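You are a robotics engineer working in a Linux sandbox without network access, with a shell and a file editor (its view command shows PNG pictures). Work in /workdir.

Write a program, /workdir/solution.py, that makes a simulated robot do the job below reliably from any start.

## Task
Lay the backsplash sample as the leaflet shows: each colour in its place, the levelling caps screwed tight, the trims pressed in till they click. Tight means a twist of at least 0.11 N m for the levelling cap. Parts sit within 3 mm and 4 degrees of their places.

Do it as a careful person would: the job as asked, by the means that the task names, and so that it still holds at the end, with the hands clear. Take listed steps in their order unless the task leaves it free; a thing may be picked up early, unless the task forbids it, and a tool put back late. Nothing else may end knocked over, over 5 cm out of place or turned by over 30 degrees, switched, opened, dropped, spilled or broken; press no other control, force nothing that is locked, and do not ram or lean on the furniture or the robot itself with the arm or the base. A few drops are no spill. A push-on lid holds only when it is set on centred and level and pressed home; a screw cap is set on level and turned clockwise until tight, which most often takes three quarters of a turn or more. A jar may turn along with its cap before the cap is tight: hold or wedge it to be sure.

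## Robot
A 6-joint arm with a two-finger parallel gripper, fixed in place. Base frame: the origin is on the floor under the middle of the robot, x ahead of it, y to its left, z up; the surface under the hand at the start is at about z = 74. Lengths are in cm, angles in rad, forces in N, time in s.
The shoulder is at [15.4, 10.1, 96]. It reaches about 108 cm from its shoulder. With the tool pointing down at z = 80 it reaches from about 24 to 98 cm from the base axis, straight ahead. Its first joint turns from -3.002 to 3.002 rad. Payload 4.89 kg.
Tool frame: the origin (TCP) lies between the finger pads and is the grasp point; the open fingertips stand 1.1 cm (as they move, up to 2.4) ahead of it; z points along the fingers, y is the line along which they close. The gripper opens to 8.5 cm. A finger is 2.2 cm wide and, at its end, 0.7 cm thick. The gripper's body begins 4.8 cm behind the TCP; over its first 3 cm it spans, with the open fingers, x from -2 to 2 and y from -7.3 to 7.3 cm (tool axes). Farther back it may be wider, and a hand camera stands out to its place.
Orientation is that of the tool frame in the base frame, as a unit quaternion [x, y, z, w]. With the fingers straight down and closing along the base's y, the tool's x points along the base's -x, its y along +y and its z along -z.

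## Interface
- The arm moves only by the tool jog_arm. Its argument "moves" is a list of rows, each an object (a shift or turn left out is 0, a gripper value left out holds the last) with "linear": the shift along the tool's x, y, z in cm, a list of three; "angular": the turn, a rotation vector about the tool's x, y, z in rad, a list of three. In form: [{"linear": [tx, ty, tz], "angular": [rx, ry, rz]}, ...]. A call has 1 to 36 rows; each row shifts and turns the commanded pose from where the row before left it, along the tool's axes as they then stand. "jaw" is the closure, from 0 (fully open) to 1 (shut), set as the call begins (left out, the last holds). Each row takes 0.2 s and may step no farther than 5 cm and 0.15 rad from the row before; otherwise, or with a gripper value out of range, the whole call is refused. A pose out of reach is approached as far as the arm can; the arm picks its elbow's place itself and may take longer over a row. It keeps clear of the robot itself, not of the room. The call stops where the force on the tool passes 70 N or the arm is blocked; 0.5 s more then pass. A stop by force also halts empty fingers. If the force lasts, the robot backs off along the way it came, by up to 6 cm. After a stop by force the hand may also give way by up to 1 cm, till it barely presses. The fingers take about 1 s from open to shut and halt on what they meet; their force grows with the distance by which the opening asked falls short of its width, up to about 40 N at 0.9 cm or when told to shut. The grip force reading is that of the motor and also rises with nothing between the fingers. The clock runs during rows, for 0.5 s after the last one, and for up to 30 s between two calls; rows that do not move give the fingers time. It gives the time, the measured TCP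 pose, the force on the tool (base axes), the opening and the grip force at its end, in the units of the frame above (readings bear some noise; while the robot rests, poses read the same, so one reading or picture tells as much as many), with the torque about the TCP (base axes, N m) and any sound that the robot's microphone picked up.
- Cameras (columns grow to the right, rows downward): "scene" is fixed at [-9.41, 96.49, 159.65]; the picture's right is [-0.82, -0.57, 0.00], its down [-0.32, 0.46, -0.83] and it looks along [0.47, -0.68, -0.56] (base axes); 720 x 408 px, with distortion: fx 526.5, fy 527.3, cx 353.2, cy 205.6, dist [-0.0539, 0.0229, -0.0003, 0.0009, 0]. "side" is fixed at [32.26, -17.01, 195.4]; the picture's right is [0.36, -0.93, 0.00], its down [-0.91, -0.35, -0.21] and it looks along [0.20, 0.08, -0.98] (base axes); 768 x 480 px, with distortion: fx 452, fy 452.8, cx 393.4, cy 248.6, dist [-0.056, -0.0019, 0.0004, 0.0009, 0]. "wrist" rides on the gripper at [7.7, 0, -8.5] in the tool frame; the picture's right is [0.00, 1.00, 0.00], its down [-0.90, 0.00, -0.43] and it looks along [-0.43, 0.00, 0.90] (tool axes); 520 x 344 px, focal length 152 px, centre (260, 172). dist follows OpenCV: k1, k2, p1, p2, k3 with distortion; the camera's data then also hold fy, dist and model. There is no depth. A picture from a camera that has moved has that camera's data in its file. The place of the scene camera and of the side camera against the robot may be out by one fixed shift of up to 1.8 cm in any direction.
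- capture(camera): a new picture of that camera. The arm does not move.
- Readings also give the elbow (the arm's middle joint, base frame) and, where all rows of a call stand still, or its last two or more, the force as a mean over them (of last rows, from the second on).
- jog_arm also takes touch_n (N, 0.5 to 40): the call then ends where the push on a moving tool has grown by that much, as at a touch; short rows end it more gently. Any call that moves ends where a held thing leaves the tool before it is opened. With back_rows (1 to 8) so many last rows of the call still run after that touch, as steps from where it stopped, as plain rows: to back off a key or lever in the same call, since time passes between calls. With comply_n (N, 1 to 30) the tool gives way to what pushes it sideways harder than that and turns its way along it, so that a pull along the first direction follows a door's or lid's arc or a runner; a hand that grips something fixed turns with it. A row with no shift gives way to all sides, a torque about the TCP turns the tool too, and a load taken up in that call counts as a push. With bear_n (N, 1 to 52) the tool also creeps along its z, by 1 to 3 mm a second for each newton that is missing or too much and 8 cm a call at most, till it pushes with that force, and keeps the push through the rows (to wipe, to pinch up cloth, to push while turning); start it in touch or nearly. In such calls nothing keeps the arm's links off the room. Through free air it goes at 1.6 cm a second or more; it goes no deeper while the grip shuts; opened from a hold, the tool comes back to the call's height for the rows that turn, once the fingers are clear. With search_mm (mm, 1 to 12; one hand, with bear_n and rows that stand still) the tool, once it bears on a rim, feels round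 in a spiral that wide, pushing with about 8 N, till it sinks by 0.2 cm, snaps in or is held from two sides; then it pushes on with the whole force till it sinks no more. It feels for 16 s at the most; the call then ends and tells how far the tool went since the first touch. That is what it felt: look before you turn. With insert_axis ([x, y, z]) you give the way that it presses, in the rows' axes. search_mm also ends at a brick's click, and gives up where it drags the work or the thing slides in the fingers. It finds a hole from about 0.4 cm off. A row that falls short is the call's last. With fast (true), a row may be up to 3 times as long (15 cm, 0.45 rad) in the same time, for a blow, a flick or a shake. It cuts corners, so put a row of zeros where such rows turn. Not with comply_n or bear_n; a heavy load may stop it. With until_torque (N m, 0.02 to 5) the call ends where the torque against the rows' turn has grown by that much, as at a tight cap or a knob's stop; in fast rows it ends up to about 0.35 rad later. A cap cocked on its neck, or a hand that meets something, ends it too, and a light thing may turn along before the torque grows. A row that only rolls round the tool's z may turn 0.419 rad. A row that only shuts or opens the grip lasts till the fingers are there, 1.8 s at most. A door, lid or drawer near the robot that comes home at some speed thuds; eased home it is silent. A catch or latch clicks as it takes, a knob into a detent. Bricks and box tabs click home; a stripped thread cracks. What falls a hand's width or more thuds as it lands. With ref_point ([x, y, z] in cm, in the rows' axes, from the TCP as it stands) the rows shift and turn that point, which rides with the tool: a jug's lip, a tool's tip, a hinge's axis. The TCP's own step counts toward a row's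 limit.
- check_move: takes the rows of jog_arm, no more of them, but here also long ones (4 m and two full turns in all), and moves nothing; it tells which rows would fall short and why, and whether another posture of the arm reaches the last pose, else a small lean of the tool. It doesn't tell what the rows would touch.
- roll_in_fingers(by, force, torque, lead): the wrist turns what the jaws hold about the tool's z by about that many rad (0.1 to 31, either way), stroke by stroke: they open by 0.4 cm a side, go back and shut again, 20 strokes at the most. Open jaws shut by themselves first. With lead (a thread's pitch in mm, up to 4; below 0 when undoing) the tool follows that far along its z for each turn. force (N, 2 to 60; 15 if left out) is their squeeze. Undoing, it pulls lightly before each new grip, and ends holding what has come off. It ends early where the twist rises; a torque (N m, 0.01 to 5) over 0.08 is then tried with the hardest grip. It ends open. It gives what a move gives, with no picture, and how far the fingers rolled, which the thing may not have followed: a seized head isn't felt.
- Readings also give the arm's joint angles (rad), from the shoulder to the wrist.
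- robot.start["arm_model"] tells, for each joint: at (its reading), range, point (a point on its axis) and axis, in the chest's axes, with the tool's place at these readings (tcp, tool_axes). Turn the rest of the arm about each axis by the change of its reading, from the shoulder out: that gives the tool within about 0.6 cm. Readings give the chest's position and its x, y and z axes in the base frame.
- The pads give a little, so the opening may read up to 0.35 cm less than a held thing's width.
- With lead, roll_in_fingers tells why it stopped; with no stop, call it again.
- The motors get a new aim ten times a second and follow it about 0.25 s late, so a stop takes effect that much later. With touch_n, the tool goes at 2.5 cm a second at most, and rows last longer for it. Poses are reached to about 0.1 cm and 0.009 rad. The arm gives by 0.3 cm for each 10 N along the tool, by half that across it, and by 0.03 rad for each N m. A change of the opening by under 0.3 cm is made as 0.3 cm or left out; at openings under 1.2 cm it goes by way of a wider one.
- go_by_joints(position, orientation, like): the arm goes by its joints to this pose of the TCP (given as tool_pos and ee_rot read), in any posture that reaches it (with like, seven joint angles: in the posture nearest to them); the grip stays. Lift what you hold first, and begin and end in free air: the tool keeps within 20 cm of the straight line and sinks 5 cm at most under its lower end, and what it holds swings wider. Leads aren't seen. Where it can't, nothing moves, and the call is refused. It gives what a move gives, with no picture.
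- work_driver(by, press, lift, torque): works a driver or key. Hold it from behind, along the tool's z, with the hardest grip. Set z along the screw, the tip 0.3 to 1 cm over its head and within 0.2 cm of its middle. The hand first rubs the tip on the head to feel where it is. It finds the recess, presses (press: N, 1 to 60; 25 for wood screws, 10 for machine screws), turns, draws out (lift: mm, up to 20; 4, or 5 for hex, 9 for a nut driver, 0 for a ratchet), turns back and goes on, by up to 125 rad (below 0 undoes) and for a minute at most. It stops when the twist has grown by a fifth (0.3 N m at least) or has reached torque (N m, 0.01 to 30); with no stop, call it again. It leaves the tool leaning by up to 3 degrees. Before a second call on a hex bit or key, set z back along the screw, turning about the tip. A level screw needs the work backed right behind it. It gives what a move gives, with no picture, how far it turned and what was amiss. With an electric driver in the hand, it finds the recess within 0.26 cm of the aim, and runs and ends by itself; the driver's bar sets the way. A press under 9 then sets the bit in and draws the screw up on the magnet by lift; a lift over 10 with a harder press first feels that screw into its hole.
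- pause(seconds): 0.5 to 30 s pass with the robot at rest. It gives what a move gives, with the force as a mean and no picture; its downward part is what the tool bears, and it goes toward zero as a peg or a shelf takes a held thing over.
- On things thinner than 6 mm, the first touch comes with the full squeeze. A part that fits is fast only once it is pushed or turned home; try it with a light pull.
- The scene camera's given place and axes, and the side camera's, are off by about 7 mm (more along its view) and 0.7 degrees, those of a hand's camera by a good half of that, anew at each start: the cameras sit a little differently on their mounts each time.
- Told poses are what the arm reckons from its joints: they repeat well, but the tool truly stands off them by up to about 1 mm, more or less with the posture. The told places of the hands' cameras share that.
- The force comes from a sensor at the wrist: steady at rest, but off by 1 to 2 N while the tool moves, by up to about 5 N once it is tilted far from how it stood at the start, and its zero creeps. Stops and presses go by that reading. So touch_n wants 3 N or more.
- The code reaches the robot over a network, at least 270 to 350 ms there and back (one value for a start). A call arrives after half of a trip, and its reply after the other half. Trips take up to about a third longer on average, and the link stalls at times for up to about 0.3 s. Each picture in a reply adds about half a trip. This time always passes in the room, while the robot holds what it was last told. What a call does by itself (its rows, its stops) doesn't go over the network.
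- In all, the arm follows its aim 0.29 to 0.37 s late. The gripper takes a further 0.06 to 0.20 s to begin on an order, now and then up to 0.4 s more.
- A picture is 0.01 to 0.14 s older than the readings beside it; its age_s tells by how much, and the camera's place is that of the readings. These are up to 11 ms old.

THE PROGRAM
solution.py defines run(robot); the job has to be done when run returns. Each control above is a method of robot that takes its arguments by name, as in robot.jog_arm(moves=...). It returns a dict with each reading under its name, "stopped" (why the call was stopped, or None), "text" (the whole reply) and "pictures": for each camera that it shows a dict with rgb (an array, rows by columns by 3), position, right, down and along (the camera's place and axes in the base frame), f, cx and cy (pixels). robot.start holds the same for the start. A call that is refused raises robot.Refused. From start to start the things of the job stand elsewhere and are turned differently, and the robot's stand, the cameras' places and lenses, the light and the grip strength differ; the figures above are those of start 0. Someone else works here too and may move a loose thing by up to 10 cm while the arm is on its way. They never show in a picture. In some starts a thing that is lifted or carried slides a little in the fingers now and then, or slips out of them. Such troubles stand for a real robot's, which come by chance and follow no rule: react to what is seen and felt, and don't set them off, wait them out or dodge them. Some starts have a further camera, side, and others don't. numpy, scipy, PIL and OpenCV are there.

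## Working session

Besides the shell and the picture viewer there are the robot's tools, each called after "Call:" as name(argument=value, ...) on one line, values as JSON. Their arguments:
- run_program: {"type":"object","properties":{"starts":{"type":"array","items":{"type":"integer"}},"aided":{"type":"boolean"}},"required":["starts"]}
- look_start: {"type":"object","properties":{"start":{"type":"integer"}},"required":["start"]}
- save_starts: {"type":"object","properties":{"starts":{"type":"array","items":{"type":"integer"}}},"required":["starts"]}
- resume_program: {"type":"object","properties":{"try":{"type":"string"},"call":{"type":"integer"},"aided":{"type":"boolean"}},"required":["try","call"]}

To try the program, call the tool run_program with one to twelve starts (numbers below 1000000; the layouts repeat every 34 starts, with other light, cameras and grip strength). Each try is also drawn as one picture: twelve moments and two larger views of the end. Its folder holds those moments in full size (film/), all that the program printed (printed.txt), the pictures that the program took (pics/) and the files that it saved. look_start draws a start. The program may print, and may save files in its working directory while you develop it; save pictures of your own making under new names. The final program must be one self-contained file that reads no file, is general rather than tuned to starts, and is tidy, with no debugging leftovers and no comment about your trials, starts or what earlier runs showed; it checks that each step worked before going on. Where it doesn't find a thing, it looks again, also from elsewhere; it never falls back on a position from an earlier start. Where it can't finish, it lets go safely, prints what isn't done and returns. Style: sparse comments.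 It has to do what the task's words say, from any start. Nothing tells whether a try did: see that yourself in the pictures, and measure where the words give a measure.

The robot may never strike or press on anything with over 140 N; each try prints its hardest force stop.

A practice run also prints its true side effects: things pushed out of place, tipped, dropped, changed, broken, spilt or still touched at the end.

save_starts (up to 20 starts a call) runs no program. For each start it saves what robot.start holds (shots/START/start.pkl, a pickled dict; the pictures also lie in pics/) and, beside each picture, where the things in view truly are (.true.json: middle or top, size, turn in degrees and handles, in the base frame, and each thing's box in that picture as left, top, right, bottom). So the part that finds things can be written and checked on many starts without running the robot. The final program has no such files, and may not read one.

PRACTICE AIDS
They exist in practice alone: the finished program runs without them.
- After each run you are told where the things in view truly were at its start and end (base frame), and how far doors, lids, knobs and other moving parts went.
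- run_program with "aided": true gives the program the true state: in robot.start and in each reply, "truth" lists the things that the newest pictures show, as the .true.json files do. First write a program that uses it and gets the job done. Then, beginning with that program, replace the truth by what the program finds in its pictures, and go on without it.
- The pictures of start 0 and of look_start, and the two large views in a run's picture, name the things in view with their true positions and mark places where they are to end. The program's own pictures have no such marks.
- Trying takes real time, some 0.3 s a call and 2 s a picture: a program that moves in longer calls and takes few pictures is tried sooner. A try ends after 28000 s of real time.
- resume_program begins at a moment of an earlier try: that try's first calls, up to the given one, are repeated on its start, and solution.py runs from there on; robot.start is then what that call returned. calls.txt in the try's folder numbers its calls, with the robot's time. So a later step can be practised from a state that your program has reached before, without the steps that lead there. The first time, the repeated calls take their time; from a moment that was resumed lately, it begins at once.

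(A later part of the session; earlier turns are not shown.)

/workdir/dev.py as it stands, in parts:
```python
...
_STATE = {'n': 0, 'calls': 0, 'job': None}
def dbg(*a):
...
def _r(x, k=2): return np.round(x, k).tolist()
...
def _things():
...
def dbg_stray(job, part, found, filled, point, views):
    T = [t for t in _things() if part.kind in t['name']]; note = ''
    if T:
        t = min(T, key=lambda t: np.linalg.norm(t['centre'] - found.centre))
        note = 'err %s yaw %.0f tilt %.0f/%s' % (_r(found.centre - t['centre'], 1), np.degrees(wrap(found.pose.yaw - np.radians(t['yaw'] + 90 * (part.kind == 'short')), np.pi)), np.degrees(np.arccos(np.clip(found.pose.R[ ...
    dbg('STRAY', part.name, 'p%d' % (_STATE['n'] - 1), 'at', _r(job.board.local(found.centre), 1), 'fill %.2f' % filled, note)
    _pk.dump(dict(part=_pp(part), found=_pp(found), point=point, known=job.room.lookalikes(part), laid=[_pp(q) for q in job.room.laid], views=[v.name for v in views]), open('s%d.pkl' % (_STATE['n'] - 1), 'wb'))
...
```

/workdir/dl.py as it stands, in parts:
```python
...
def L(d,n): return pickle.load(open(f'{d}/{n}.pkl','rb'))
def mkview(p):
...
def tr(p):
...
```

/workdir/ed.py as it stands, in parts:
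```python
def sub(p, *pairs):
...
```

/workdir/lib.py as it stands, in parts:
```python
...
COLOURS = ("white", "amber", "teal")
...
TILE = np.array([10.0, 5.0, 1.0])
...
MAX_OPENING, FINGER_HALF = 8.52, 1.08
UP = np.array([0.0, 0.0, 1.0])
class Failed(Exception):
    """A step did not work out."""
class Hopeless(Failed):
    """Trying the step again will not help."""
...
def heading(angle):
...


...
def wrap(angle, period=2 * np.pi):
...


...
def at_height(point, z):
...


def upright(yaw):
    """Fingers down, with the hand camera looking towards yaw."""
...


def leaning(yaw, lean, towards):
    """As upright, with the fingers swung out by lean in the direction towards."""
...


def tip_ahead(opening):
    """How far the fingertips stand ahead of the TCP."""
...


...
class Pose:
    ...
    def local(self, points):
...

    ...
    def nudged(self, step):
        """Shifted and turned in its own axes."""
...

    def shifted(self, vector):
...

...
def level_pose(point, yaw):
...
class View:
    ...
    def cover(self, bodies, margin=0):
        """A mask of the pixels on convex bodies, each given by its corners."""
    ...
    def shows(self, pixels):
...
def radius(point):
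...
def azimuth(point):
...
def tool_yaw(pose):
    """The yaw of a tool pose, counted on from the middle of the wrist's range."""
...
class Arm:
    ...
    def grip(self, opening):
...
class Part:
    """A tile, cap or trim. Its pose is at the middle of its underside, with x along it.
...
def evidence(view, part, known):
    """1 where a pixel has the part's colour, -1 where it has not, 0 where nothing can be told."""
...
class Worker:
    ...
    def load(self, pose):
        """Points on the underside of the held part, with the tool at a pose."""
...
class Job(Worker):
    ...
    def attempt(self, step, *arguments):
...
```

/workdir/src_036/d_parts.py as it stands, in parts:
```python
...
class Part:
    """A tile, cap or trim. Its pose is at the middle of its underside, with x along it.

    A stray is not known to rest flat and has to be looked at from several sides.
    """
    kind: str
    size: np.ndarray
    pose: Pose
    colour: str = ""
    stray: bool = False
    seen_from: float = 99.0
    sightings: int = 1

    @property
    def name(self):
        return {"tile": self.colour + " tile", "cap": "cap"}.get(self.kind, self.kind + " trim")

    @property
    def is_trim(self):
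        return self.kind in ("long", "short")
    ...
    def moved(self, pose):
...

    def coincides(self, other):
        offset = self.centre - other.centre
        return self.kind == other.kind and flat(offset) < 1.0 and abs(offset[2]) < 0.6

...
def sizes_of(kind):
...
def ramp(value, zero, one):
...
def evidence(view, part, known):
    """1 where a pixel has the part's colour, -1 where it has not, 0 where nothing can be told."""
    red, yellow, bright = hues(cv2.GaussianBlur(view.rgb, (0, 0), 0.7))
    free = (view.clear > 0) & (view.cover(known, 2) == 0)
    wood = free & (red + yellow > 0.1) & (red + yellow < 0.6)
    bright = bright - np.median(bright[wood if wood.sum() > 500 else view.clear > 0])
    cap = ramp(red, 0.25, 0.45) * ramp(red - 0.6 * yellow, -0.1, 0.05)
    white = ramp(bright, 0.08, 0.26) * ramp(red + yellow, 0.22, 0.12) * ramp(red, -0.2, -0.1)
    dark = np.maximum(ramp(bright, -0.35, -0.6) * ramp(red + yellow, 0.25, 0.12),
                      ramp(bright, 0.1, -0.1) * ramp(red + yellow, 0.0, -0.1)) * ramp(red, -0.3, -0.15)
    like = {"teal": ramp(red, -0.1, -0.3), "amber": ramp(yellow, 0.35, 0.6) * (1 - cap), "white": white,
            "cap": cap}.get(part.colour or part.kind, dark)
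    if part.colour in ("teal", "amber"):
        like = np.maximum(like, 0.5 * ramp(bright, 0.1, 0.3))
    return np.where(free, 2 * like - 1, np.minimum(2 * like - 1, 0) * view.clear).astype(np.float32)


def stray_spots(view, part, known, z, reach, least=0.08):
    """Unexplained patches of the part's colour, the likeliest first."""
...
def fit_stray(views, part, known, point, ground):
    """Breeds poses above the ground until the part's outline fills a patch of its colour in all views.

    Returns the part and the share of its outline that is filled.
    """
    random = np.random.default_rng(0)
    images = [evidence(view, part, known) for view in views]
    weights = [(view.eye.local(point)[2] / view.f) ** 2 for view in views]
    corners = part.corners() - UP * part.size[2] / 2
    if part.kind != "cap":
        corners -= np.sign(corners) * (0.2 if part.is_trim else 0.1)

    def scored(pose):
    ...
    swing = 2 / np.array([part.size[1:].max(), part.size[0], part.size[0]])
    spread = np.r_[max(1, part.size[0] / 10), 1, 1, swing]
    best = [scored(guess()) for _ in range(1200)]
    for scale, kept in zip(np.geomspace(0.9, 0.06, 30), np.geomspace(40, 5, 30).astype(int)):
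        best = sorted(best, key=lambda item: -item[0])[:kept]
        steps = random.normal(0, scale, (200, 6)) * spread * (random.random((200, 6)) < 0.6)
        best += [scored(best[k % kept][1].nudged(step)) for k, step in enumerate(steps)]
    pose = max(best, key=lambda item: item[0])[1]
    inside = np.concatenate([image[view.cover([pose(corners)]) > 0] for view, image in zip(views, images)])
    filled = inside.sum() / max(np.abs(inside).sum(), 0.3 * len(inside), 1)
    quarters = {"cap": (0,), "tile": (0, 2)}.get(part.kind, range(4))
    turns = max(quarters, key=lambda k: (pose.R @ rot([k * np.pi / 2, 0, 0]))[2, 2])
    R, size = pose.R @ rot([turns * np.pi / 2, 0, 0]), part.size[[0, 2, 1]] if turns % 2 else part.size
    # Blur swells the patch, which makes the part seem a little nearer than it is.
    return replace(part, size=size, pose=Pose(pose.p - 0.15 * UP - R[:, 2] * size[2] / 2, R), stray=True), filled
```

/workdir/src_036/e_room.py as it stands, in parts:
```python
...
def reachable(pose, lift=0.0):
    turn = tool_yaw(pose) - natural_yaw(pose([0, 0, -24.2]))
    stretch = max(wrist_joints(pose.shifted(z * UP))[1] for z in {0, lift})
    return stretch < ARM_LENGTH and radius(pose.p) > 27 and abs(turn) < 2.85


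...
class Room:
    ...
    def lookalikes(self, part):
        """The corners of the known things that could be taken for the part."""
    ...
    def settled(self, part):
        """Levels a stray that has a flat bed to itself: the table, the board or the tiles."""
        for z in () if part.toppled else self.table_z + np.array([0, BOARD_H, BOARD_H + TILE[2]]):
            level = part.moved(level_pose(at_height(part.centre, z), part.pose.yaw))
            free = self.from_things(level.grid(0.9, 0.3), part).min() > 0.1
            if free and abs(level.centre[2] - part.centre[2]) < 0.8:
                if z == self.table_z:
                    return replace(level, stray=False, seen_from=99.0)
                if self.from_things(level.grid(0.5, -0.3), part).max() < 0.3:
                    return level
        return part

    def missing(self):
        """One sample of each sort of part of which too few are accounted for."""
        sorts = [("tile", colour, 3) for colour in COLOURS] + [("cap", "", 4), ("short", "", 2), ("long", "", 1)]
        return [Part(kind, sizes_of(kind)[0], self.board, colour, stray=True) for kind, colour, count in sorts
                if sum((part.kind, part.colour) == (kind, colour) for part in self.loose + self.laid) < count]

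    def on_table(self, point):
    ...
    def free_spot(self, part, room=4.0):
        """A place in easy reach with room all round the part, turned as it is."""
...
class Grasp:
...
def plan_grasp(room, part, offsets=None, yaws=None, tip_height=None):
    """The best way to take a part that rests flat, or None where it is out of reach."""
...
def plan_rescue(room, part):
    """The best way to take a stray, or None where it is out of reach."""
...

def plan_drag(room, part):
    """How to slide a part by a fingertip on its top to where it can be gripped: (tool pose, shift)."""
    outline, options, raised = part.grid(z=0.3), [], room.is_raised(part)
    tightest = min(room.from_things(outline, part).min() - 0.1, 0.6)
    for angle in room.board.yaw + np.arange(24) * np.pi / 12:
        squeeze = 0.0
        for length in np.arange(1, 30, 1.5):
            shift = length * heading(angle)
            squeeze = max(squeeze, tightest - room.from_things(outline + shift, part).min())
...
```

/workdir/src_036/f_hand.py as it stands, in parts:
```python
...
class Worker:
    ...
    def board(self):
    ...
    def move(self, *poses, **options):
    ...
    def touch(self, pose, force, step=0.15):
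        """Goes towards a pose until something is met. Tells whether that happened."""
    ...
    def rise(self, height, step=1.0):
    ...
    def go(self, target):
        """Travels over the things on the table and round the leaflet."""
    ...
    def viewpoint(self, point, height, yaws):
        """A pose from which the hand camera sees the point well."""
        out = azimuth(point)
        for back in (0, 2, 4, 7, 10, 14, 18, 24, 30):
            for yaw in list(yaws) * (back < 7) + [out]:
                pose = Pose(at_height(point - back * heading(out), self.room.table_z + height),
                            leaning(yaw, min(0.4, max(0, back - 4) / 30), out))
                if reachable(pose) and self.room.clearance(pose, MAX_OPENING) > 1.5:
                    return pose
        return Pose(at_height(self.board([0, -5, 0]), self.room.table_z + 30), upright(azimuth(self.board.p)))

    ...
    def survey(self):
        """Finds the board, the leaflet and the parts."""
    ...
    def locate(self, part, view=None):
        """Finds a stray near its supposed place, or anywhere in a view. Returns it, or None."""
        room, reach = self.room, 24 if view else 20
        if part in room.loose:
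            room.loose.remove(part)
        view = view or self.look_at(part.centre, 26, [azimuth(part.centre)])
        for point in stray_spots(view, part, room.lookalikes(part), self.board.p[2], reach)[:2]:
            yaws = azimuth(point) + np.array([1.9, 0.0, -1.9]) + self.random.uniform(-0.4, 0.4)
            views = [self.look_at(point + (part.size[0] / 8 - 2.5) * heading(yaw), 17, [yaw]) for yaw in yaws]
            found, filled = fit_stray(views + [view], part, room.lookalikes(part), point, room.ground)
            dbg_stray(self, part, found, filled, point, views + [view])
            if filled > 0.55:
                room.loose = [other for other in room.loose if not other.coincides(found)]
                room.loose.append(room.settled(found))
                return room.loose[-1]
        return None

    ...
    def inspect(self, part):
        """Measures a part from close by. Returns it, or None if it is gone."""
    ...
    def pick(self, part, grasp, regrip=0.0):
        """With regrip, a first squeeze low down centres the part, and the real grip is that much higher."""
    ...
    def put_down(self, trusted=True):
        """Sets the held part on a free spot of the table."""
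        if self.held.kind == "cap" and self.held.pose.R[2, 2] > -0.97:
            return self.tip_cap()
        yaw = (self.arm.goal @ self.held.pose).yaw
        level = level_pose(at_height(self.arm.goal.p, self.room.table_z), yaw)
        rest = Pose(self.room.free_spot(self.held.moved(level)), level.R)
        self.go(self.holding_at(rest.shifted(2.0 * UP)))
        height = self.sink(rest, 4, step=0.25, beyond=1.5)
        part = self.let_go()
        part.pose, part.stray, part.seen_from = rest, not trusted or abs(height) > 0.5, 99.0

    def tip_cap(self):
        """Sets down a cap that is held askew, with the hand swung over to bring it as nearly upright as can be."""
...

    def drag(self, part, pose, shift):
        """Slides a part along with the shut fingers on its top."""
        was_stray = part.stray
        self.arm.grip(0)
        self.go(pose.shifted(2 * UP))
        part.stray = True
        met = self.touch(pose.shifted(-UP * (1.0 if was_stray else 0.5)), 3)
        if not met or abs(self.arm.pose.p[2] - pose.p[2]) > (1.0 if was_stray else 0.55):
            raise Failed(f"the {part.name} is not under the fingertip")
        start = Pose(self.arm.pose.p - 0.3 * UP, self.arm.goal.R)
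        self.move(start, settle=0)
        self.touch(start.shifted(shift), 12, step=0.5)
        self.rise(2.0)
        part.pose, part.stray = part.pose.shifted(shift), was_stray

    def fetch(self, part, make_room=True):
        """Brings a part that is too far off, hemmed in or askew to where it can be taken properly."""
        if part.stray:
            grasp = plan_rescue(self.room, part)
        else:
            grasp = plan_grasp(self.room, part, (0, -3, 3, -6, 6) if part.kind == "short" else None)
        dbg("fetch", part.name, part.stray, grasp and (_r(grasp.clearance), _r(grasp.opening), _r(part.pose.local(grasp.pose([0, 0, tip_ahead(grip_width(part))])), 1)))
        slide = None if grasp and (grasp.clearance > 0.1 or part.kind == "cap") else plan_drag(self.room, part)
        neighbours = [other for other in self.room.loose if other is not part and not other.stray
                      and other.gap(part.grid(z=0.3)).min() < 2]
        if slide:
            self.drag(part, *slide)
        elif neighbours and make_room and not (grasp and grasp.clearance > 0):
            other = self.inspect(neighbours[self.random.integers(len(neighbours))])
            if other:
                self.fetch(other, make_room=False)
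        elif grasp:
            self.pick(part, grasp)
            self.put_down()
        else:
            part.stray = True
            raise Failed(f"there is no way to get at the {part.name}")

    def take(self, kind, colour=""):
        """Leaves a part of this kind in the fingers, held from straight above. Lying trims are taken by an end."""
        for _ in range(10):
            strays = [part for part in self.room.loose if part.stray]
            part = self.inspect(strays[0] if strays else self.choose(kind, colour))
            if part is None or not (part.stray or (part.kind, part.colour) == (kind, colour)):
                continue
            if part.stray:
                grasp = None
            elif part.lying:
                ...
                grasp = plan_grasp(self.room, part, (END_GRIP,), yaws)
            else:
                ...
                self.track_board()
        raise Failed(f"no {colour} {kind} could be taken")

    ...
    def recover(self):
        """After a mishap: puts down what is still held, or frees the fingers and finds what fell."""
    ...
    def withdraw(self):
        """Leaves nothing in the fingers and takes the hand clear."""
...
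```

```bash
cd /workdir && cat > k21.py <<'EOF'
from dl import *
from multiprocessing import Pool
def one(f):
    s=pickle.load(open(f,'rb')); d=os.path.dirname(f); P=lambda t:Part(t[0],t[1],Pose(t[2],t[3]),t[4]); part,F=P(s['part']),P(s['found'])
    if 'laid' not in s: return None
    Q=[L(d,n) for n in s['views']]; V=[mkview(p)[0] for p in Q]; b=mkview(Q[0])[1]
    T=[t for q in Q for t in tr(q) if part.kind in t['name']]
    err=min([np.linalg.norm(t['centre']-F.centre) for t in T]+[99])
    E=[evidence(v,part,s['known']) for v in V]
    corners=F.corners()-UP*F.size[2]/2
    if part.kind!='cap': corners-=np.sign(corners)*(0.2 if part.is_trim else 0.1)
    body=F.pose(corners+UP*F.size[2]/2)
    ins=np.concatenate([e[v.cover([body])>0] for v,e in zip(V,E)])
    fill=ins.sum()/max(abs(ins).sum(),0.3*len(ins),1)
    ring=np.concatenate([e[(v.cover([body],7)>0)&(v.cover([body],3)==0)] for v,e in zip(V,E)])
    out=ring.sum()/max(abs(ring).sum(),1)
    return f[5:-4],part.colour or part.kind,err,fill,out,(ins==0).mean(),b.local(F.centre).round().tolist()
if __name__=='__main__':
    fs=[f for f in sorted(glob.glob('runs/0[23]*/s*.pkl')) if f[5:8]>='024' and not ('037_start179' in f and int(f.split('/s')[-1][:-4])>200)]
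    with Pool(2) as P: R=[r for r in P.map(one,fs) if r]
    pickle.dump(R,open('/tmp/k21.pkl','wb'))
EOF
time python3 k21.py; python3 - <<'EOF'
import pickle,numpy as np
R=pickle.load(open('/tmp/k21.pkl','rb'))
for k in ('white','amber','teal','cap','short','long'):
    G=[r for r in R if r[1]==k and r[2]<1.3]; B=[r for r in R if r[1]==k and r[2]>=1.3]
    print(k,len(G),'fill',np.percentile([r[3] for r in G],[0,5,20,50]).round(2),'out',np.percentile([r[4] for r in G],[50,95,100]).round(2),'unk',np.percentile([r[5] for r in G],[50,95,100]).round(2))
    print('  low',[(r[0],round(float(r[3]),2)) for r in sorted(G,key=lambda r:r[3])[:3]])
    for r in B:
        if r[3]>0: print('    BAD',r[0],'e%.1f fill %.2f out %.2f unk %.2f'%r[2:6],r[6])
EOF
```

```text
white 36 fill [0.91 0.95 0.96 0.97] out [-0.99 -0.91 -0.86] unk [0.   0.12 0.33]
  low [('027_start17/s24', 0.91), ('036_start145/s62', 0.94), ('028_start129/s24', 0.95)]
amber 46 fill [0.71 0.89 0.93 0.97] out [-1.   -1.   -0.99] unk [0.17 0.26 0.74]
  low [('026_start25/s32', 0.71), ('037_start191/s68', 0.75), ('028_start127/s21', 0.88)]
    BAD 026_start25/s22 e2.2 fill 0.77 out -0.93 unk 0.17 [-0.0, -18.0, 1.0]
    BAD 026_start25/s27 e1.6 fill 0.69 out -1.00 unk 0.10 [-0.0, -15.0, -0.0]
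    BAD 026_start25/s37 e1.5 fill 0.69 out -1.00 unk 0.09 [0.0, -20.0, -0.0]
    BAD 026_start25/s41 e2.3 fill 0.78 out -0.93 unk 0.16 [-0.0, -18.0, 1.0]
    BAD 026_start25/s46 e2.4 fill 0.79 out -0.91 unk 0.15 [-0.0, -16.0, 1.0]
    BAD 026_start25/s51 e1.8 fill 0.79 out -0.92 unk 0.17 [-1.0, -14.0, 0.0]
    BAD 026_start25/s56 e2.4 fill 0.77 out -0.94 unk 0.16 [-1.0, -13.0, 1.0]
    BAD 026_start25/s61 e2.3 fill 0.77 out -0.95 unk 0.14 [-1.0, -13.0, 1.0]
    BAD 026_start25/s66 e2.3 fill 0.78 out -0.92 unk 0.15 [-2.0, -13.0, 1.0]
    BAD 026_start25/s71 e2.6 fill 0.78 out -0.93 unk 0.15 [-2.0, -13.0, 1.0]
    BAD 026_start25/s76 e1.8 fill 0.81 out -0.93 unk 0.01 [-2.0, -13.0, 0.0]
teal 47 fill [0.93 0.94 0.96 0.98] out [-1. -1. -1.] unk [0.06 0.22 0.31]
  low [('028_start104/s51', 0.93), ('027_start22/s54', 0.94), ('037_start175/s51', 0.94)]
cap 75 fill [0.57 0.66 0.77 0.87] out [-1. -1. -1.] unk [0. 0. 0.]
  low [('037_start183/s83', 0.57), ('037_start175/s107', 0.61), ('037_start200/s84', 0.61)]
    BAD 026_start28/s87 e1.4 fill 0.96 out -1.00 unk 0.02 [-7.0, -21.0, 1.0]
    BAD 026_start5/s97 e99.0 fill 0.96 out -1.00 unk 0.00 [-29.0, 3.0, -1.0]
short 87 fill [0.14 0.16 0.24 0.5 ] out [-0.96 -0.92 -0.88] unk [0.   0.05 0.06]
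  low [('037_start187/s187', 0.14), ('037_start187/s335', 0.14), ('037_start187/s218', 0.15)]
    BAD 026_start28/s175 e1.6 fill 0.59 out -1.00 unk 0.00 [17.0, -1.0, 0.0]
    BAD 026_start28/s180 e1.6 fill 0.56 out -1.00 unk 0.00 [17.0, -1.0, 0.0]
    BAD 026_start28/s190 e1.5 fill 0.63 out -0.99 unk 0.00 [17.0, -1.0, 0.0]
    BAD 037_start187/s179 e14.1 fill 0.00 out -0.98 unk 0.82 [5.0, 10.0, 1.0]
    BAD 037_start187/s191 e58.3 fill 0.80 out 0.15 unk 0.00 [70.0, 9.0, 6.0]
    BAD 037_start187/s195 e58.0 fill 0.86 out 0.28 unk 0.03 [70.0, 6.0, 7.0]
    BAD 037_start187/s200 e58.9 fill 0.88 out 0.39 unk 0.03 [71.0, 6.0, 6.0]
    BAD 037_start187/s223 e15.9 fill 0.10 out -0.97 unk 0.80 [2.0, 10.0, 1.0]
    BAD 037_start187/s231 e4.8 fill 0.07 out -0.90 unk 0.14 [15.0, 2.0, 3.0]
    BAD 037_start187/s235 e59.1 fill 0.66 out 0.14 unk 0.00 [70.0, 11.0, 5.0]
    BAD 037_start187/s239 e57.7 fill 0.86 out 0.28 unk 0.01 [70.0, 6.0, 7.0]
    BAD 037_start187/s271 e59.0 fill 0.56 out -0.01 unk 0.00 [70.0, 11.0, 5.0]
    BAD 037_start187/s293 e17.0 fill 0.09 out -0.96 unk 0.81 [0.0, 10.0, 1.0]
    BAD 037_start187/s305 e58.4 fill 0.60 out -0.05 unk 0.00 [70.0, 10.0, 6.0]
    BAD 037_start187/s339 e60.7 fill 0.76 out 0.28 unk 0.00 [71.0, 12.0, 4.0]
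    BAD 037_start187/s343 e58.3 fill 0.88 out 0.34 unk 0.02 [70.0, 6.0, 6.0]
    BAD 037_start187/s378 e59.1 fill 0.60 out 0.00 unk 0.00 [70.0, 11.0, 5.0]
    BAD 037_start187/s382 e57.3 fill 0.74 out 0.24 unk 0.03 [69.0, 5.0, 7.0]
    BAD 037_start187/s387 e57.6 fill 0.80 out 0.31 unk 0.02 [69.0, 5.0, 8.0]
    BAD 037_start187/s392 e58.6 fill 0.83 out 0.30 unk 0.03 [71.0, 6.0, 7.0]
    BAD 037_start187/s397 e57.8 fill 0.83 out 0.32 unk 0.02 [70.0, 5.0, 7.0]
    BAD 037_start187/s429 e57.8 fill 0.56 out -0.19 unk 0.00 [69.0, 9.0, 6.0]
    BAD 037_start187/s433 e58.2 fill 0.88 out 0.30 unk 0.02 [70.0, 6.0, 7.0]
    BAD 037_start187/s438 e59.5 fill 0.87 out 0.25 unk 0.03 [71.0, 8.0, 8.0]
    BAD 037_start187/s443 e58.7 fill 0.79 out 0.19 unk 0.02 [70.0, 7.0, 9.0]
long 57 fill [0.08 0.35 0.41 0.51] out [-0.97 -0.91 -0.85] unk [0.02 0.05 0.61]
  low [('037_start202/s284', 0.08), ('037_start202/s226', 0.29), ('037_start202/s218', 0.35)]
real	0m13.907s
user	0m18.310s
sys	0m3.449s
```

```bash
cd /workdir && python3 - <<'EOF'
from ed import *
sub('src/d_parts.py',
("""    stray: bool = False
    seen_from""","""    stray: bool = False
    face_down: bool = False
    seen_from"""),
("""    def coincides(self, other):""","""    def either_way_up(self):
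        return [self, replace(self, face_down=not self.face_down)] if self.kind == "tile" else [self]

    def coincides(self, other):"""),
("""    if part.colour in ("teal", "amber"):
        like = np.maximum""","""    if part.face_down:
        like = ramp(red - 0.5 * yellow, 0.05, 0.11) * ramp(red, 0.5, 0.4) * ramp(yellow, 0.05, 0.12)
    elif part.colour in ("teal", "amber"):
        like = np.maximum"""),
("""    Returns the part and the share of its outline that is filled.
""","""    Returns the part and by how much its outline is better filled than the margin round it.
"""),
("""    inside = np.concatenate([image[view.cover([pose(corners)]) > 0] for view, image in zip(views, images)])
    filled = inside.sum() / max(np.abs(inside).sum(), 0.3 * len(inside), 1)
""","""
    def filled(masks):
        values = np.concatenate([image[mask > 0] for image, mask in zip(images, masks)])
        return (values > 0).sum() / max((values != 0).sum(), 0.4 * len(values), 1)
    inside, near, far = (np.array([view.cover([pose(corners)], margin) for view in views]) for margin in (0, 3, 7))
    distinct = filled(inside) - filled(far - near)
"""),
("R), stray=True), filled","R), stray=True), distinct"))
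sub('src/e_room.py',
("radius(pose.p) > 27","radius(pose.p) > 21"),
("return replace(level, stray=False, seen_from=99.0)","return replace(level, stray=part.face_down, seen_from=99.0)"),
("""        return [Part(kind, sizes_of(kind)[0], self.board, colour, stray=True) for kind, colour, count in sorts
                if sum((part.kind, part.colour) == (kind, colour) for part in self.loose + self.laid) < count]
""","""        return [sample for kind, colour, count in sorts
                if sum((part.kind, part.colour) == (kind, colour) for part in self.loose + self.laid) < count
                for sample in Part(kind, sizes_of(kind)[0], self.board, colour, stray=True).either_way_up()]
"""),
("""def plan_drag(room, part):""",'''def plan_turn(room, tile):
    """A leaning grasp from which a tile on the table can be swung past upright, or None."""
    grasps, opening = [], TILE[1] + 2
    for yaw in tile.pose.yaw + np.array([0, np.pi]):
        R = leaning(yaw, 0.62, yaw)
        pose = Pose(tile.pose.p + 0.82 * UP - R[:, 2] * tip_ahead(TILE[1]), R)
        clearance = room.clearance(pose, opening, tile)
        if abs(tile.pose.p[2] - room.table_z) < 0.01 and reachable(pose, 6) and clearance > 0.1:
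            grasps.append(Grasp(pose, opening, 0.62, clearance, abs(tool_yaw(pose) - azimuth(pose.p))))
    return min(grasps, key=lambda grasp: grasp.cost, default=None)


def plan_drag(room, part):'''))
sub('src/f_hand.py',
("""        out = azimuth(point)
        for back in""","""        out = azimuth(point)
        point = point + heading(out) * max(0, 30 - radius(point))
        for back in"""),
("""        for point in stray_spots(view, part, room.lookalikes(part), self.board.p[2], reach)[:2]:
            yaws""","""        known = room.lookalikes(part)
        for guess, point in [(guess, point) for guess in part.either_way_up()
                             for point in stray_spots(view, guess, known, self.board.p[2], reach)[:2]]:
            yaws"""),
("""            found, filled = fit_stray(views + [view], part, room.lookalikes(part), point, room.ground)
            dbg_stray(self, part, found, filled, point, views + [view])
            if filled > 0.55:
""","""            found, distinct = fit_stray(views + [view], guess, known, point, room.ground)
            dbg_stray(self, guess, found, distinct, point, views + [view])
            # Trims mirror what is round them, so less of their own colour shows.
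            if distinct > (0.48 if part.is_trim else 0.65):
"""),
("not trusted or abs(height) > 0.5, 99.0","part.face_down or not trusted or abs(height) > 0.5, 99.0"),
("""        if self.held.kind == "cap" and self.held.pose.R[2, 2] > -0.97:
            return self.tip_cap()
""","""        if self.held.kind == "cap" and self.held.pose.R[2, 2] > -0.97:
            return self.tip_cap()
"""),
("""    def drag(self, part, pose, shift):""",'''    def turn_over(self):
        """Stands the held tile on an end with the hand swung far over, so that it topples face up."""
        room = self.room
        spot = room.free_spot(self.held.moved(level_pose(at_height(self.arm.goal.p, room.table_z), 0)), 9)
        tools = [leaning(yaw, -1.35, yaw) for yaw in np.arange(24) * np.pi / 12]
        poses = [Pose(spot + 4.8 * UP - R @ self.held.centre, R) for R in tools]
        pose = max(poses, key=lambda pose: -30 * (not reachable(pose, 6)) - 0.1 * abs(tool_yaw(pose) - azimuth(spot))
                   + min(room.clearance(pose.nudged([0, 0, -back, 0, 0, 0]), MAX_OPENING) for back in (0, 5)))
        dbg("turn", _r(self.board.local(spot), 1), round(wrap(tool_yaw(pose) - azimuth(spot)), 2), round(room.clearance(pose, MAX_OPENING), 1))
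        self.rise(7.0, step=2.0)
        self.go(Pose(at_height(spot, self.arm.goal.p[2]), upright(tool_yaw(pose))))
        self.move(pose.shifted(6 * UP), pose.shifted(2 * UP))
        self.touch(pose.shifted(-1.5 * UP), 3, step=0.25)
        tile, self.held = self.held, None
        room.loose.append(replace(tile, pose=level_pose(spot, 0), stray=True, face_down=False))
        self.arm.grip(MAX_OPENING)
        self.move(self.arm.goal.nudged([0, 0, -5, 0, 0, 0]), step=1.0, settle=0)
        self.rise(10.0, step=2.0)
        self.move(Pose(self.arm.goal.p, upright(tool_yaw(pose))), settle=0)

    def drag(self, part, pose, shift):'''),
("""        if part.stray:
            grasp = plan_rescue(self.room, part)
        else:
            grasp = plan_grasp(self.room, part, (0, -3""","""        grasp = part.face_down and plan_turn(self.room, part)
        if grasp:
            self.pick(part, grasp)
            return self.turn_over()
        if part.stray:
            grasp = plan_rescue(self.room, part)
        else:
            grasp = plan_grasp(self.room, part, (0, -3"""),
("""        for _ in range(10):
            strays""","""        for _ in range(15):
            strays"""),
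("""        raise Failed(f"no {colour} {kind} could be taken")""","""        raise Hopeless(f"no {Part(kind, TILE, self.board, colour).name} could be taken")"""))
sub('dev.py',("dbg('STRAY', part.name,","dbg('STRAY', part.name + '_down' * part.face_down,"))
EOF
cat > flip.py <<'EOF'

def run(robot):
    job = Job(robot); _STATE["job"] = job
    job.survey()
    for colour in COLOURS:
        try:
            cands = [p for p in job.room.loose if p.colour == colour]
            part = job.inspect(max(cands, key=lambda p: (bool(plan_turn(job.room, p)), -radius(p.pose.p))))
            part.face_down = part.stray = True
            dbg('NOTE make face down', colour)
            job.fetch(part)
            job.attempt(job.take, 'tile', colour)
            dbg('NOTE taken', colour, [t.get('tilt', 0) for t in _things() if 'tile' in t['name']])
            job.put_down()
        except Failed as e:
            dbg('PROBLEM', 'test', e); job.recover()
    job.withdraw()
EOF
./build.sh dev.py flip.py && python3 -c "import solution" && grep -n "def go" -A14 src/f_hand.py | head -3
```

```text
56:    def go(self, target):
57-        """Travels over the things on the table and round the leaflet."""
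58-        start, end = self.aloft(self.arm.goal), self.aloft(target)
```

Call:
run_program(starts=[6,3,9,21], aided=true)

```text
start 6: the program ran to its end; ended at 1316 s after 504 calls; force stops 0; side effects: pressed on sample bench with the arm or base; picture: runs/038_start6/film.png
truly, at the start (base frame, cm): backsplash tile middle [61.6, 52.8, 74.5], turned 2.0 degrees; backsplash tile middle [73.8, 48.8, 74.5], turned 77.0 degrees; backsplash tile middle [65.9, 76.8, 74.5], turned -15.0 degrees; backsplash tile middle [54.3, -12.3, 74.5], turned 104.0 degrees; backsplash tile middle [51.4, 44.2, 74.5], turned 11.0 degrees; backsplash tile middle [36.6, 62.1, 74.5], turned -26.0 degrees; backsplash tile middle [86.9, 53.9, 74.5], turned -83.0 degrees; backsplash tile middle [67.2, -5.0, 74.5], turned -25.0 degrees; backsplash tile middle [63.9, -34.9, 74.5], turned 52.0 degrees; levelling cap middle [62.8, -13.6, 75.3], turned 89.0 degrees; levelling cap middle [70.6, -23.9, 75.3], turned -22.0 degrees; levelling cap middle [60.6, -24.7, 75.3], turned -103.0 degrees; levelling cap middle [52.0, -25.2, 75.3], turned -146.0 degrees; long trim middle [79.0, 13.5, 75.2], turned 100.0 degrees; short trim middle [93.1, -12.2, 74.7], turned -7.0 degrees; short trim middle [81.9, -13.5, 74.7], turned 147.0 degrees
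truly, at the end (base frame, cm): backsplash tile middle [59.6, 53.0, 74.5], turned 2.0 degrees; backsplash tile middle [73.8, 48.8, 74.5], turned 77.0 degrees; backsplash tile middle [65.9, 76.8, 74.5], turned -15.0 degrees; backsplash tile middle [51.8, -17.3, 74.5], turned 170.0 degrees; backsplash tile middle [41.6, 47.1, 74.5], turned -34.0 degrees; backsplash tile middle [36.6, 62.1, 74.5], turned -26.0 degrees; backsplash tile middle [86.9, 53.9, 74.5], turned -83.0 degrees; backsplash tile middle [45.5, -12.1, 74.5], turned 46.0 degrees; backsplash tile middle [63.9, -34.9, 74.5], turned 52.0 degrees; levelling cap middle [62.8, -13.6, 75.3], turned 89.0 degrees; levelling cap middle [70.6, -23.9, 75.3], turned -22.0 degrees; levelling cap middle [60.6, -24.7, 75.3], turned -103.0 degrees; levelling cap middle [53.3, -25.3, 75.3], turned -170.0 degrees; long trim middle [79.0, 13.5, 75.2], turned 100.0 degrees; short trim middle [93.1, -12.2, 74.7], turned -7.0 degrees; short trim middle [81.9, -13.5, 74.7], turned 147.0 degrees

start 3: the program ran to its end; ended at 1353 s after 509 calls; force stops 0; side effects: none; picture: runs/038_start3/film.png
truly, at the start (base frame, cm): backsplash tile middle [17.0, 66.2, 74.5], turned 44.0 degrees; backsplash tile middle [31.3, 79.9, 74.5], turned -120.0 degrees; backsplash tile middle [20.6, 80.7, 74.5], turned 45.0 degrees; backsplash tile middle [84.5, 15.2, 74.5], turned 67.0 degrees; backsplash tile middle [16.9, 35.4, 74.5], turned -132.0 degrees; backsplash tile middle [5.1, 60.8, 74.5], turned -45.0 degrees; backsplash tile middle [7.3, 87.7, 74.5], turned 29.0 degrees; backsplash tile middle [63.4, 21.1, 74.5], turned 125.0 degrees; backsplash tile middle [57.4, 6.1, 74.5], turned 166.0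 degrees; levelling cap middle [71.5, 45.9, 75.3], turned -68.0 degrees; levelling cap middle [87.2, 36.2, 75.3], turned -24.0 degrees; levelling cap middle [73.9, 6.8, 75.3], turned -26.0 degrees; levelling cap middle [90.5, 26.4, 75.3], turned -164.0 degrees; long trim middle [50.6, 60.3, 75.2], turned -41.0 degrees; short trim middle [70.5, 26.1, 75.2], turned 45.0 degrees; short trim middle [73.7, 30.6, 75.2], turned 57.0 degrees
truly, at the end (base frame, cm): backsplash tile middle [17.0, 66.2, 74.5], turned 44.0 degrees; backsplash tile middle [31.3, 79.9, 74.5], turned -120.0 degrees; backsplash tile middle [20.6, 80.7, 74.5], turned 45.0 degrees; backsplash tile middle [84.5, 15.2, 74.5], turned 67.0 degrees; backsplash tile middle [16.9, 35.4, 74.5], turned -132.0 degrees; backsplash tile middle [-5.0, 63.0, 74.5], turned 142.0 degrees; backsplash tile middle [7.3, 87.7, 74.5], turned 29.0 degrees; backsplash tile middle [63.4, 21.1, 74.5], turned 125.0 degrees; backsplash tile middle [61.1, 1.8, 74.5], turned 135.0 degrees; levelling cap middle [71.5, 45.9, 75.3], turned -68.0 degrees; levelling cap middle [87.2, 36.2, 75.3], turned -24.0 degrees; levelling cap middle [73.9, 6.8, 75.3], turned -26.0 degrees; levelling cap middle [90.5, 26.4, 75.3], turned -164.0 degrees; long trim middle [50.6, 60.3, 75.2], turned -41.0 degrees; short trim middle [70.5, 26.1, 75.2], turned 45.0 degrees; short trim middle [73.7, 30.6, 75.2], turned 57.0 degrees

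start 9: the program ran to its end; ended at 587 s after 220 calls; force stops 2, the hardest at 571 N; side effects: pressed on sample bench with the arm or base; picture: runs/038_start9/film.png
truly, at the start (base frame, cm): backsplash tile middle [67.5, 55.0, 74.5], turned 70.0 degrees; backsplash tile middle [46.4, 26.6, 74.5], turned 174.0 degrees; backsplash tile middle [85.6, 36.2, 74.5], turned 95.0 degrees; backsplash tile middle [53.0, -27.0, 74.5], turned -17.0 degrees; backsplash tile middle [45.4, 38.9, 74.5], turned -45.0 degrees; backsplash tile middle [40.7, 51.0, 74.5], turned 3.0 degrees; backsplash tile middle [78.6, 49.2, 74.5], turned 135.0 degrees; backsplash tile middle [59.7, -16.3, 74.5], turned -46.0 degrees; backsplash tile middle [55.0, -44.2, 74.5], turned 123.0 degrees; levelling cap middle [66.0, -33.8, 75.3], turned 4.0 degrees; levelling cap middle [75.6, -35.4, 75.3], turned 92.0 degrees; levelling cap middle [66.8, -45.2, 75.3], turned 173.0 degrees; levelling cap middle [36.0, -2.0, 75.3], turned -123.0 degrees; long trim middle [76.5, 16.2, 75.2], turned -88.0 degrees; short trim middle [72.1, -21.6, 75.2], turned 4.0 degrees; short trim middle [80.9, -11.9, 74.7], turned -1.0 degrees
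truly, at the end (base frame, cm): backsplash tile middle [68.1, 55.9, 74.5], turned 71.0 degrees; backsplash tile middle [40.2, 23.6, 74.5], turned -61.0 degrees; backsplash tile middle [85.6, 36.2, 74.5], turned 95.0 degrees; backsplash tile middle [53.6, -25.9, 74.5], turned -17.0 degrees; backsplash tile middle [60.9, 42.8, 74.5], turned 19.0 degrees; backsplash tile middle [44.2, 53.3, 74.5], turned 0.0 degrees; backsplash tile middle [78.6, 49.2, 74.5], turned 135.0 degrees; backsplash tile middle [65.2, 43.2, 75.5], turned -18.0 degrees; backsplash tile middle [55.0, -44.2, 74.5], turned 123.0 degrees; levelling cap middle [66.0, -33.8, 75.3], turned 4.0 degrees; levelling cap middle [75.6, -35.4, 75.3], turned 92.0 degrees; levelling cap middle [66.8, -45.2, 75.3], turned 173.0 degrees; levelling cap middle [36.0, -2.0, 75.3], turned -123.0 degrees; long trim middle [76.5, 16.2, 75.2], turned -88.0 degrees; short trim middle [72.1, -21.6, 75.2], turned 4.0 degrees; short trim middle [80.9, -11.9, 74.7], turned -1.0 degrees

start 21: the program ran to its end; ended at 645 s after 247 calls; force stops 0; side effects: none; picture: runs/038_start21/film.png
truly, at the start (base frame, cm): backsplash tile middle [51.5, 47.6, 74.5], turned -62.0 degrees; backsplash tile middle [80.9, 34.7, 74.5], turned 1.0 degrees; backsplash tile middle [66.9, 35.2, 74.5], turned 28.0 degrees; backsplash tile middle [55.0, -22.9, 74.5], turned 4.0 degrees; backsplash tile middle [46.2, 33.2, 74.5], turned 175.0 degrees; backsplash tile middle [63.5, 54.1, 74.5], turned -118.0 degrees; backsplash tile middle [83.8, 45.5, 74.5], turned 165.0 degrees; backsplash tile middle [45.6, -13.7, 74.5], turned 161.0 degrees; backsplash tile middle [67.8, -32.4, 74.5], turned -92.0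 degrees; levelling cap middle [92.0, -20.0, 75.3], turned 118.0 degrees; levelling cap middle [78.3, 10.1, 75.3], turned -27.0 degrees; levelling cap middle [58.1, -42.4, 75.3], turned 60.0 degrees; levelling cap middle [70.9, -48.2, 75.3], turned -38.0 degrees; long trim middle [83.8, 1.3, 75.2], turned 90.0 degrees; short trim middle [73.5, -21.2, 75.2], turned -7.0 degrees; short trim middle [80.7, -19.5, 75.2], turned 0.0 degrees
truly, at the end (base frame, cm): backsplash tile middle [51.5, 47.6, 74.5], turned -62.0 degrees; backsplash tile middle [80.9, 34.7, 74.5], turned 1.0 degrees; backsplash tile middle [66.9, 35.2, 74.5], turned 28.0 degrees; backsplash tile middle [47.6, -35.0, 74.5], turned -105.0 degrees; backsplash tile middle [41.6, 37.0, 74.5], turned -76.0 degrees; backsplash tile middle [63.5, 54.1, 74.5], turned -118.0 degrees; backsplash tile middle [83.8, 45.5, 74.5], turned 165.0 degrees; backsplash tile middle [45.6, -13.7, 74.5], turned 161.0 degrees; backsplash tile middle [67.8, -32.4, 74.5], turned -92.0 degrees; levelling cap middle [92.0, -20.0, 75.3], turned 118.0 degrees; levelling cap middle [78.3, 10.1, 75.3], turned -27.0 degrees; levelling cap middle [58.1, -42.4, 75.3], turned 60.0 degrees; levelling cap middle [70.9, -48.2, 75.3], turned -38.0 degrees; long trim middle [83.8, 1.3, 75.2], turned 90.0 degrees; short trim middle [73.5, -21.2, 75.2], turned -7.0 degrees; short trim middle [80.7, -19.5, 75.2], turned 0.0 degrees
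```

```bash
cd /workdir; for s in 9 21; do echo "## $s"; grep -v "^  c\|^track\|^board" runs/038_start$s/log.txt | cut -c1-150; done; grep -n "turn_over" runs/038_start9/log.txt | cut -c1-190 | head -30
```

```text
## 9
NOTE make face down white
turn [-12.0, -21.0, -2.0] 1.54 3.4
STRAY white tile_down p19 at [-14.2, -22.2, -0.7] fill 0.84 err [0.0, -0.0, 0.8] yaw 1 tilt 26/180
turn [-12.0, -21.0, -2.0] 1.54 3.4
NOTE taken white [0, 0, 0, 0, 0, 0, 0, 0, 0]
NOTE make face down amber
turn [-27.0, -21.0, -2.0] -0.28 3.5
STRAY amber tile_down p26 at [-28.7, -18.1, -1.6] fill 0.88 err [0.2, 0.1, -0.1] yaw 1 tilt 2/180
turn [-27.0, -21.0, -2.0] -0.28 3.3
STRAY amber tile p30 at [-28.5, -18.2, -1.5] fill 0.92 err [0.1, -0.0, -0.0] yaw -1 tilt 3/0
NOTE taken amber [0, 0, 0, 0, 0, 0, 0, 0, 0]
NOTE make face down teal
turn [-30.0, -0.0, -2.0] 1.74 3.5
STRAY teal tile_down p36 at [-30.2, 6.5, -0.8] fill 0.86 err [0.1, -0.1, 0.7] yaw -0 tilt 23/180
turn [-30.0, -0.0, -2.0] 1.74 3.4
PROBLEM take a move was stopped in row 1: the arm was blocked; the commanded pose is now the measured one
PROBLEM take a move was stopped in row 1: the arm was blocked (forearm on something outside); the commanded pose is now the measured one
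STRAY teal tile p40 at [-38.0, 4.7, -0.9] fill 0.98 err [0.1, 0.0, 0.1] yaw -0 tilt 16/13
fetch teal tile True (0.61, 7.8, [-2.6, -0.1, 0.0])
STRAY teal tile p44 at [-33.1, 3.1, -0.7] fill 0.97 err [0.1, 0.0, -0.2] yaw 0 tilt 7/0
NOTE taken teal [0, 0, 0, 0, 0, 0, 0, 0, 0]
## 21
NOTE make face down white
turn [39.0, -12.0, -2.0] -1.52 3.4
STRAY white tile_down p19 at [41.5, -13.4, -0.6] fill 0.85 err [-0.0, 0.1, 0.8] yaw 1 tilt 28/180
fetch white tile True (0.8, 7.8, [-0.0, -0.7, -0.3])
STRAY white tile_down p23 at [42.0, -12.0, -0.7] fill 0.85 err [0.1, 0.1, 0.8] yaw 0 tilt 25/180
fetch white tile True (0.77, 7.8, [-0.0, -0.6, -0.4])
STRAY white tile_down p27 at [42.2, -12.2, -0.6] fill 0.86 err [-0.1, -0.1, 0.8] yaw -0 tilt 29/180
fetch white tile True (0.79, 7.8, [0.0, -0.7, -0.3])
STRAY white tile_down p31 at [42.1, -12.1, -0.7] fill 0.85 err [-0.1, -0.3, 0.8] yaw 1 tilt 27/180
fetch white tile True (0.77, 7.8, [0.0, -0.7, -0.3])
STRAY white tile_down p35 at [41.9, -12.0, -0.8] fill 0.85 err [-0.2, -0.2, 0.7] yaw 0 tilt 24/180
PROBLEM take the white tile is not between the fingers
STRAY white tile_down p39 at [39.6, -2.1, -0.8] fill 0.84 err [-0.1, -0.0, 0.7] yaw 0 tilt 23/180
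turn [42.0, -15.0, -2.0] -1.18 3.3
STRAY white tile p43 at [44.9, -15.8, -1.3] fill 0.98 err [-0.1, -0.0, 0.1] yaw -0 tilt 2/0
NOTE taken white [0, 0, 0, 0, 0, 0, 0, 0, 0]
NOTE make face down amber
turn [-24.0, -21.0, -2.0] 1.07 3.3
STRAY amber tile_down p49 at [-26.6, -21.6, -1.6] fill 0.86 err [0.1, -0.1, -0.1] yaw -2 tilt 2/180
turn [-24.0, -21.0, -2.0] 1.07 3.4
STRAY amber tile p53 at [-26.8, -21.8, -1.3] fill 0.92 err [0.0, -0.0, 0.1] yaw 0 tilt 10/0
NOTE taken amber [0, 0, 0, 0, 0, 0, 0, 0, 0]
NOTE make face down teal
PROBLEM test the teal tile is not between the fingers
44:  c40 t92 rise<turn_over p [45.36, 26.73, 87.52] y-0.111 F [0.8, 0.0, -0.8] T [-0.02, 0.09, -0.1] op 5.00/20  
45:  c41 t99 go<turn_over p [41.75, 22.03, 87.54] y2.090 F [0.1, 0.1, -0.9] T [-0.01, 0.05, -0.02] op 5.00/20  
46:  c42 t102 turn_over<fetch p [40.53, 24.05, 81.11] y2.091 F [0.1, -0.4, 1.7] T [0.35, 0.23, -0.1] op 5.00/19  
47:  c43 t106 touch<turn_over p [40.55, 24.08, 78.98] y2.089 F [0.0, -0.1, 3.5] T [0.39, 0.15, -0.02] op 5.00/19 stopped in row 11: the force on the tool changed by as much  
48:  c44 t108 grip<turn_over p [40.54, 24.08, 78.98] y2.089 F [-0.3, -0.4, 2.8] T [0.34, 0.19, -0.06] op 8.52/0  
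49:  c45 t110 turn_over<fetch p [38.09, 28.27, 80.11] y2.091 F [-0.5, -0.8, 2.4] T [0.3, 0.17, -0.01] op 8.52/0  
50:  c46 t112 rise<turn_over p [38.14, 28.36, 90.13] y2.088 F [0.4, -1.2, 2.0] T [0.27, 0.18, -0.09] op 8.52/0  
51:  c47 t115 turn_over<fetch p [38.11, 28.33, 90.13] y2.093 F [0.6, -0.4, -0.1] T [0.07, 0.1, -0.03] op 8.52/0  
68:  c62 t161 rise<turn_over p [41.08, 23.25, 87.6] y2.132 F [-0.8, -1.8, -0.3] T [0.06, -0.1, -0.11] op 5.00/19  
69:  c63 t164 go<turn_over p [41.69, 22.09, 87.57] y2.096 F [0.9, 0.3, -1.2] T [-0.03, 0.16, -0.04] op 5.00/19  
70:  c64 t168 turn_over<fetch p [40.44, 24.12, 81.14] y2.099 F [0.0, -0.1, 2.5] T [0.42, 0.25, -0.13] op 5.00/19  
71:  c65 t171 touch<turn_over p [40.39, 24.16, 79.21] y2.099 F [1.0, -0.4, 2.9] T [0.37, 0.24, -0.12] op 5.00/19 stopped in row 10: the force on the tool changed by as much  
72:  c66 t172 grip<turn_over p [40.39, 24.16, 79.21] y2.101 F [0.5, -0.6, 2.7] T [0.36, 0.23, -0.12] op 8.52/0  
73:  c67 t175 turn_over<fetch p [38.01, 28.34, 80.33] y2.101 F [-0.6, -0.4, 2.7] T [0.33, 0.18, -0.04] op 8.52/0  
74:  c68 t177 rise<turn_over p [38.01, 28.33, 90.33] y2.094 F [-0.3, -0.1, 2.3] T [0.27, 0.19, -0.08] op 8.52/0  
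75:  c69 t180 turn_over<fetch p [38.04, 28.38, 90.28] y2.096 F [-0.1, -0.1, 0.5] T [-0.01, -0.02, -0.02] op 8.52/0  
101:  c92 t234 rise<turn_over p [44.53, 39.76, 87.58] y-0.790 F [0.8, 0.8, -0.5] T [-0.04, 0.13, -0.2] op 5.00/20  
102:  c93 t239 go<turn_over p [41.64, 37.05, 87.54] y0.526 F [1.0, 0.2, -0.6] T [-0.01, 0.17, -0.04] op 5.00/19  
103:  c94 t242 turn_over<fetch p [43.74, 38.28, 81.3] y0.524 F [-1.6, -0.9, 2.1] T [0.21, -0.35, 0.04] op 5.00/20  
104:  c95 t246 touch<turn_over p [43.77, 38.27, 79.19] y0.527 F [-0.7, -1.9, 3.7] T [0.27, -0.29, -0.14] op 5.00/20 stopped in row 11: the force on the tool changed by as much  
105:  c96 t247 grip<turn_over p [43.77, 38.27, 79.19] y0.527 F [-1.2, -1.9, 2.9] T [0.21, -0.29, -0.12] op 8.52/0  
106:  c97 t250 turn_over<fetch p [47.93, 40.71, 80.3] y0.526 F [-1.1, -1.4, 2.7] T [0.18, -0.28, -0.06] op 8.52/0  
107:  c98 t252 rise<turn_over p [48.0, 40.7, 90.28] y0.526 F [-1.4, -1.6, 2.2] T [0.17, -0.22, -0.1] op 8.52/0  
108:  c99 t255 turn_over<fetch p [47.97, 40.73, 90.25] y0.526 F [0.8, -0.1, 0.0] T [0.0, 0.11, -0.03] op 8.52/0  
125:  c114 t296 rise<turn_over p [43.64, 38.2, 87.54] y0.557 F [1.6, -0.3, -0.3] T [-0.07, 0.2, 0.0] op 5.00/19  
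126:  c115 t300 go<turn_over p [41.73, 37.11, 87.54] y0.526 F [1.2, 0.5, -0.8] T [-0.05, 0.18, -0.02] op 5.00/19  
127:  c116 t303 turn_over<fetch p [43.75, 38.26, 81.04] y0.525 F [-1.4, -1.4, 2.8] T [0.29, -0.42, -0.06] op 5.00/19  
128:  c117 t306 touch<turn_over p [43.72, 38.29, 78.8] y0.526 F [-0.8, -0.9, 3.6] T [0.22, -0.27, 0.01] op 5.00/20 stopped in row 11: the force on the tool changed by as much  
129:  c118 t308 grip<turn_over p [43.74, 38.3, 78.81] y0.528 F [-1.1, -0.6, 3.9] T [0.26, -0.42, 0.05] op 8.52/0  
130:  c119 t310 turn_over<fetch p [47.91, 40.72, 79.93] y0.528 F [-1.7, -1.1, 3.0] T [0.22, -0.33, 0.0] op 8.52/0  
```

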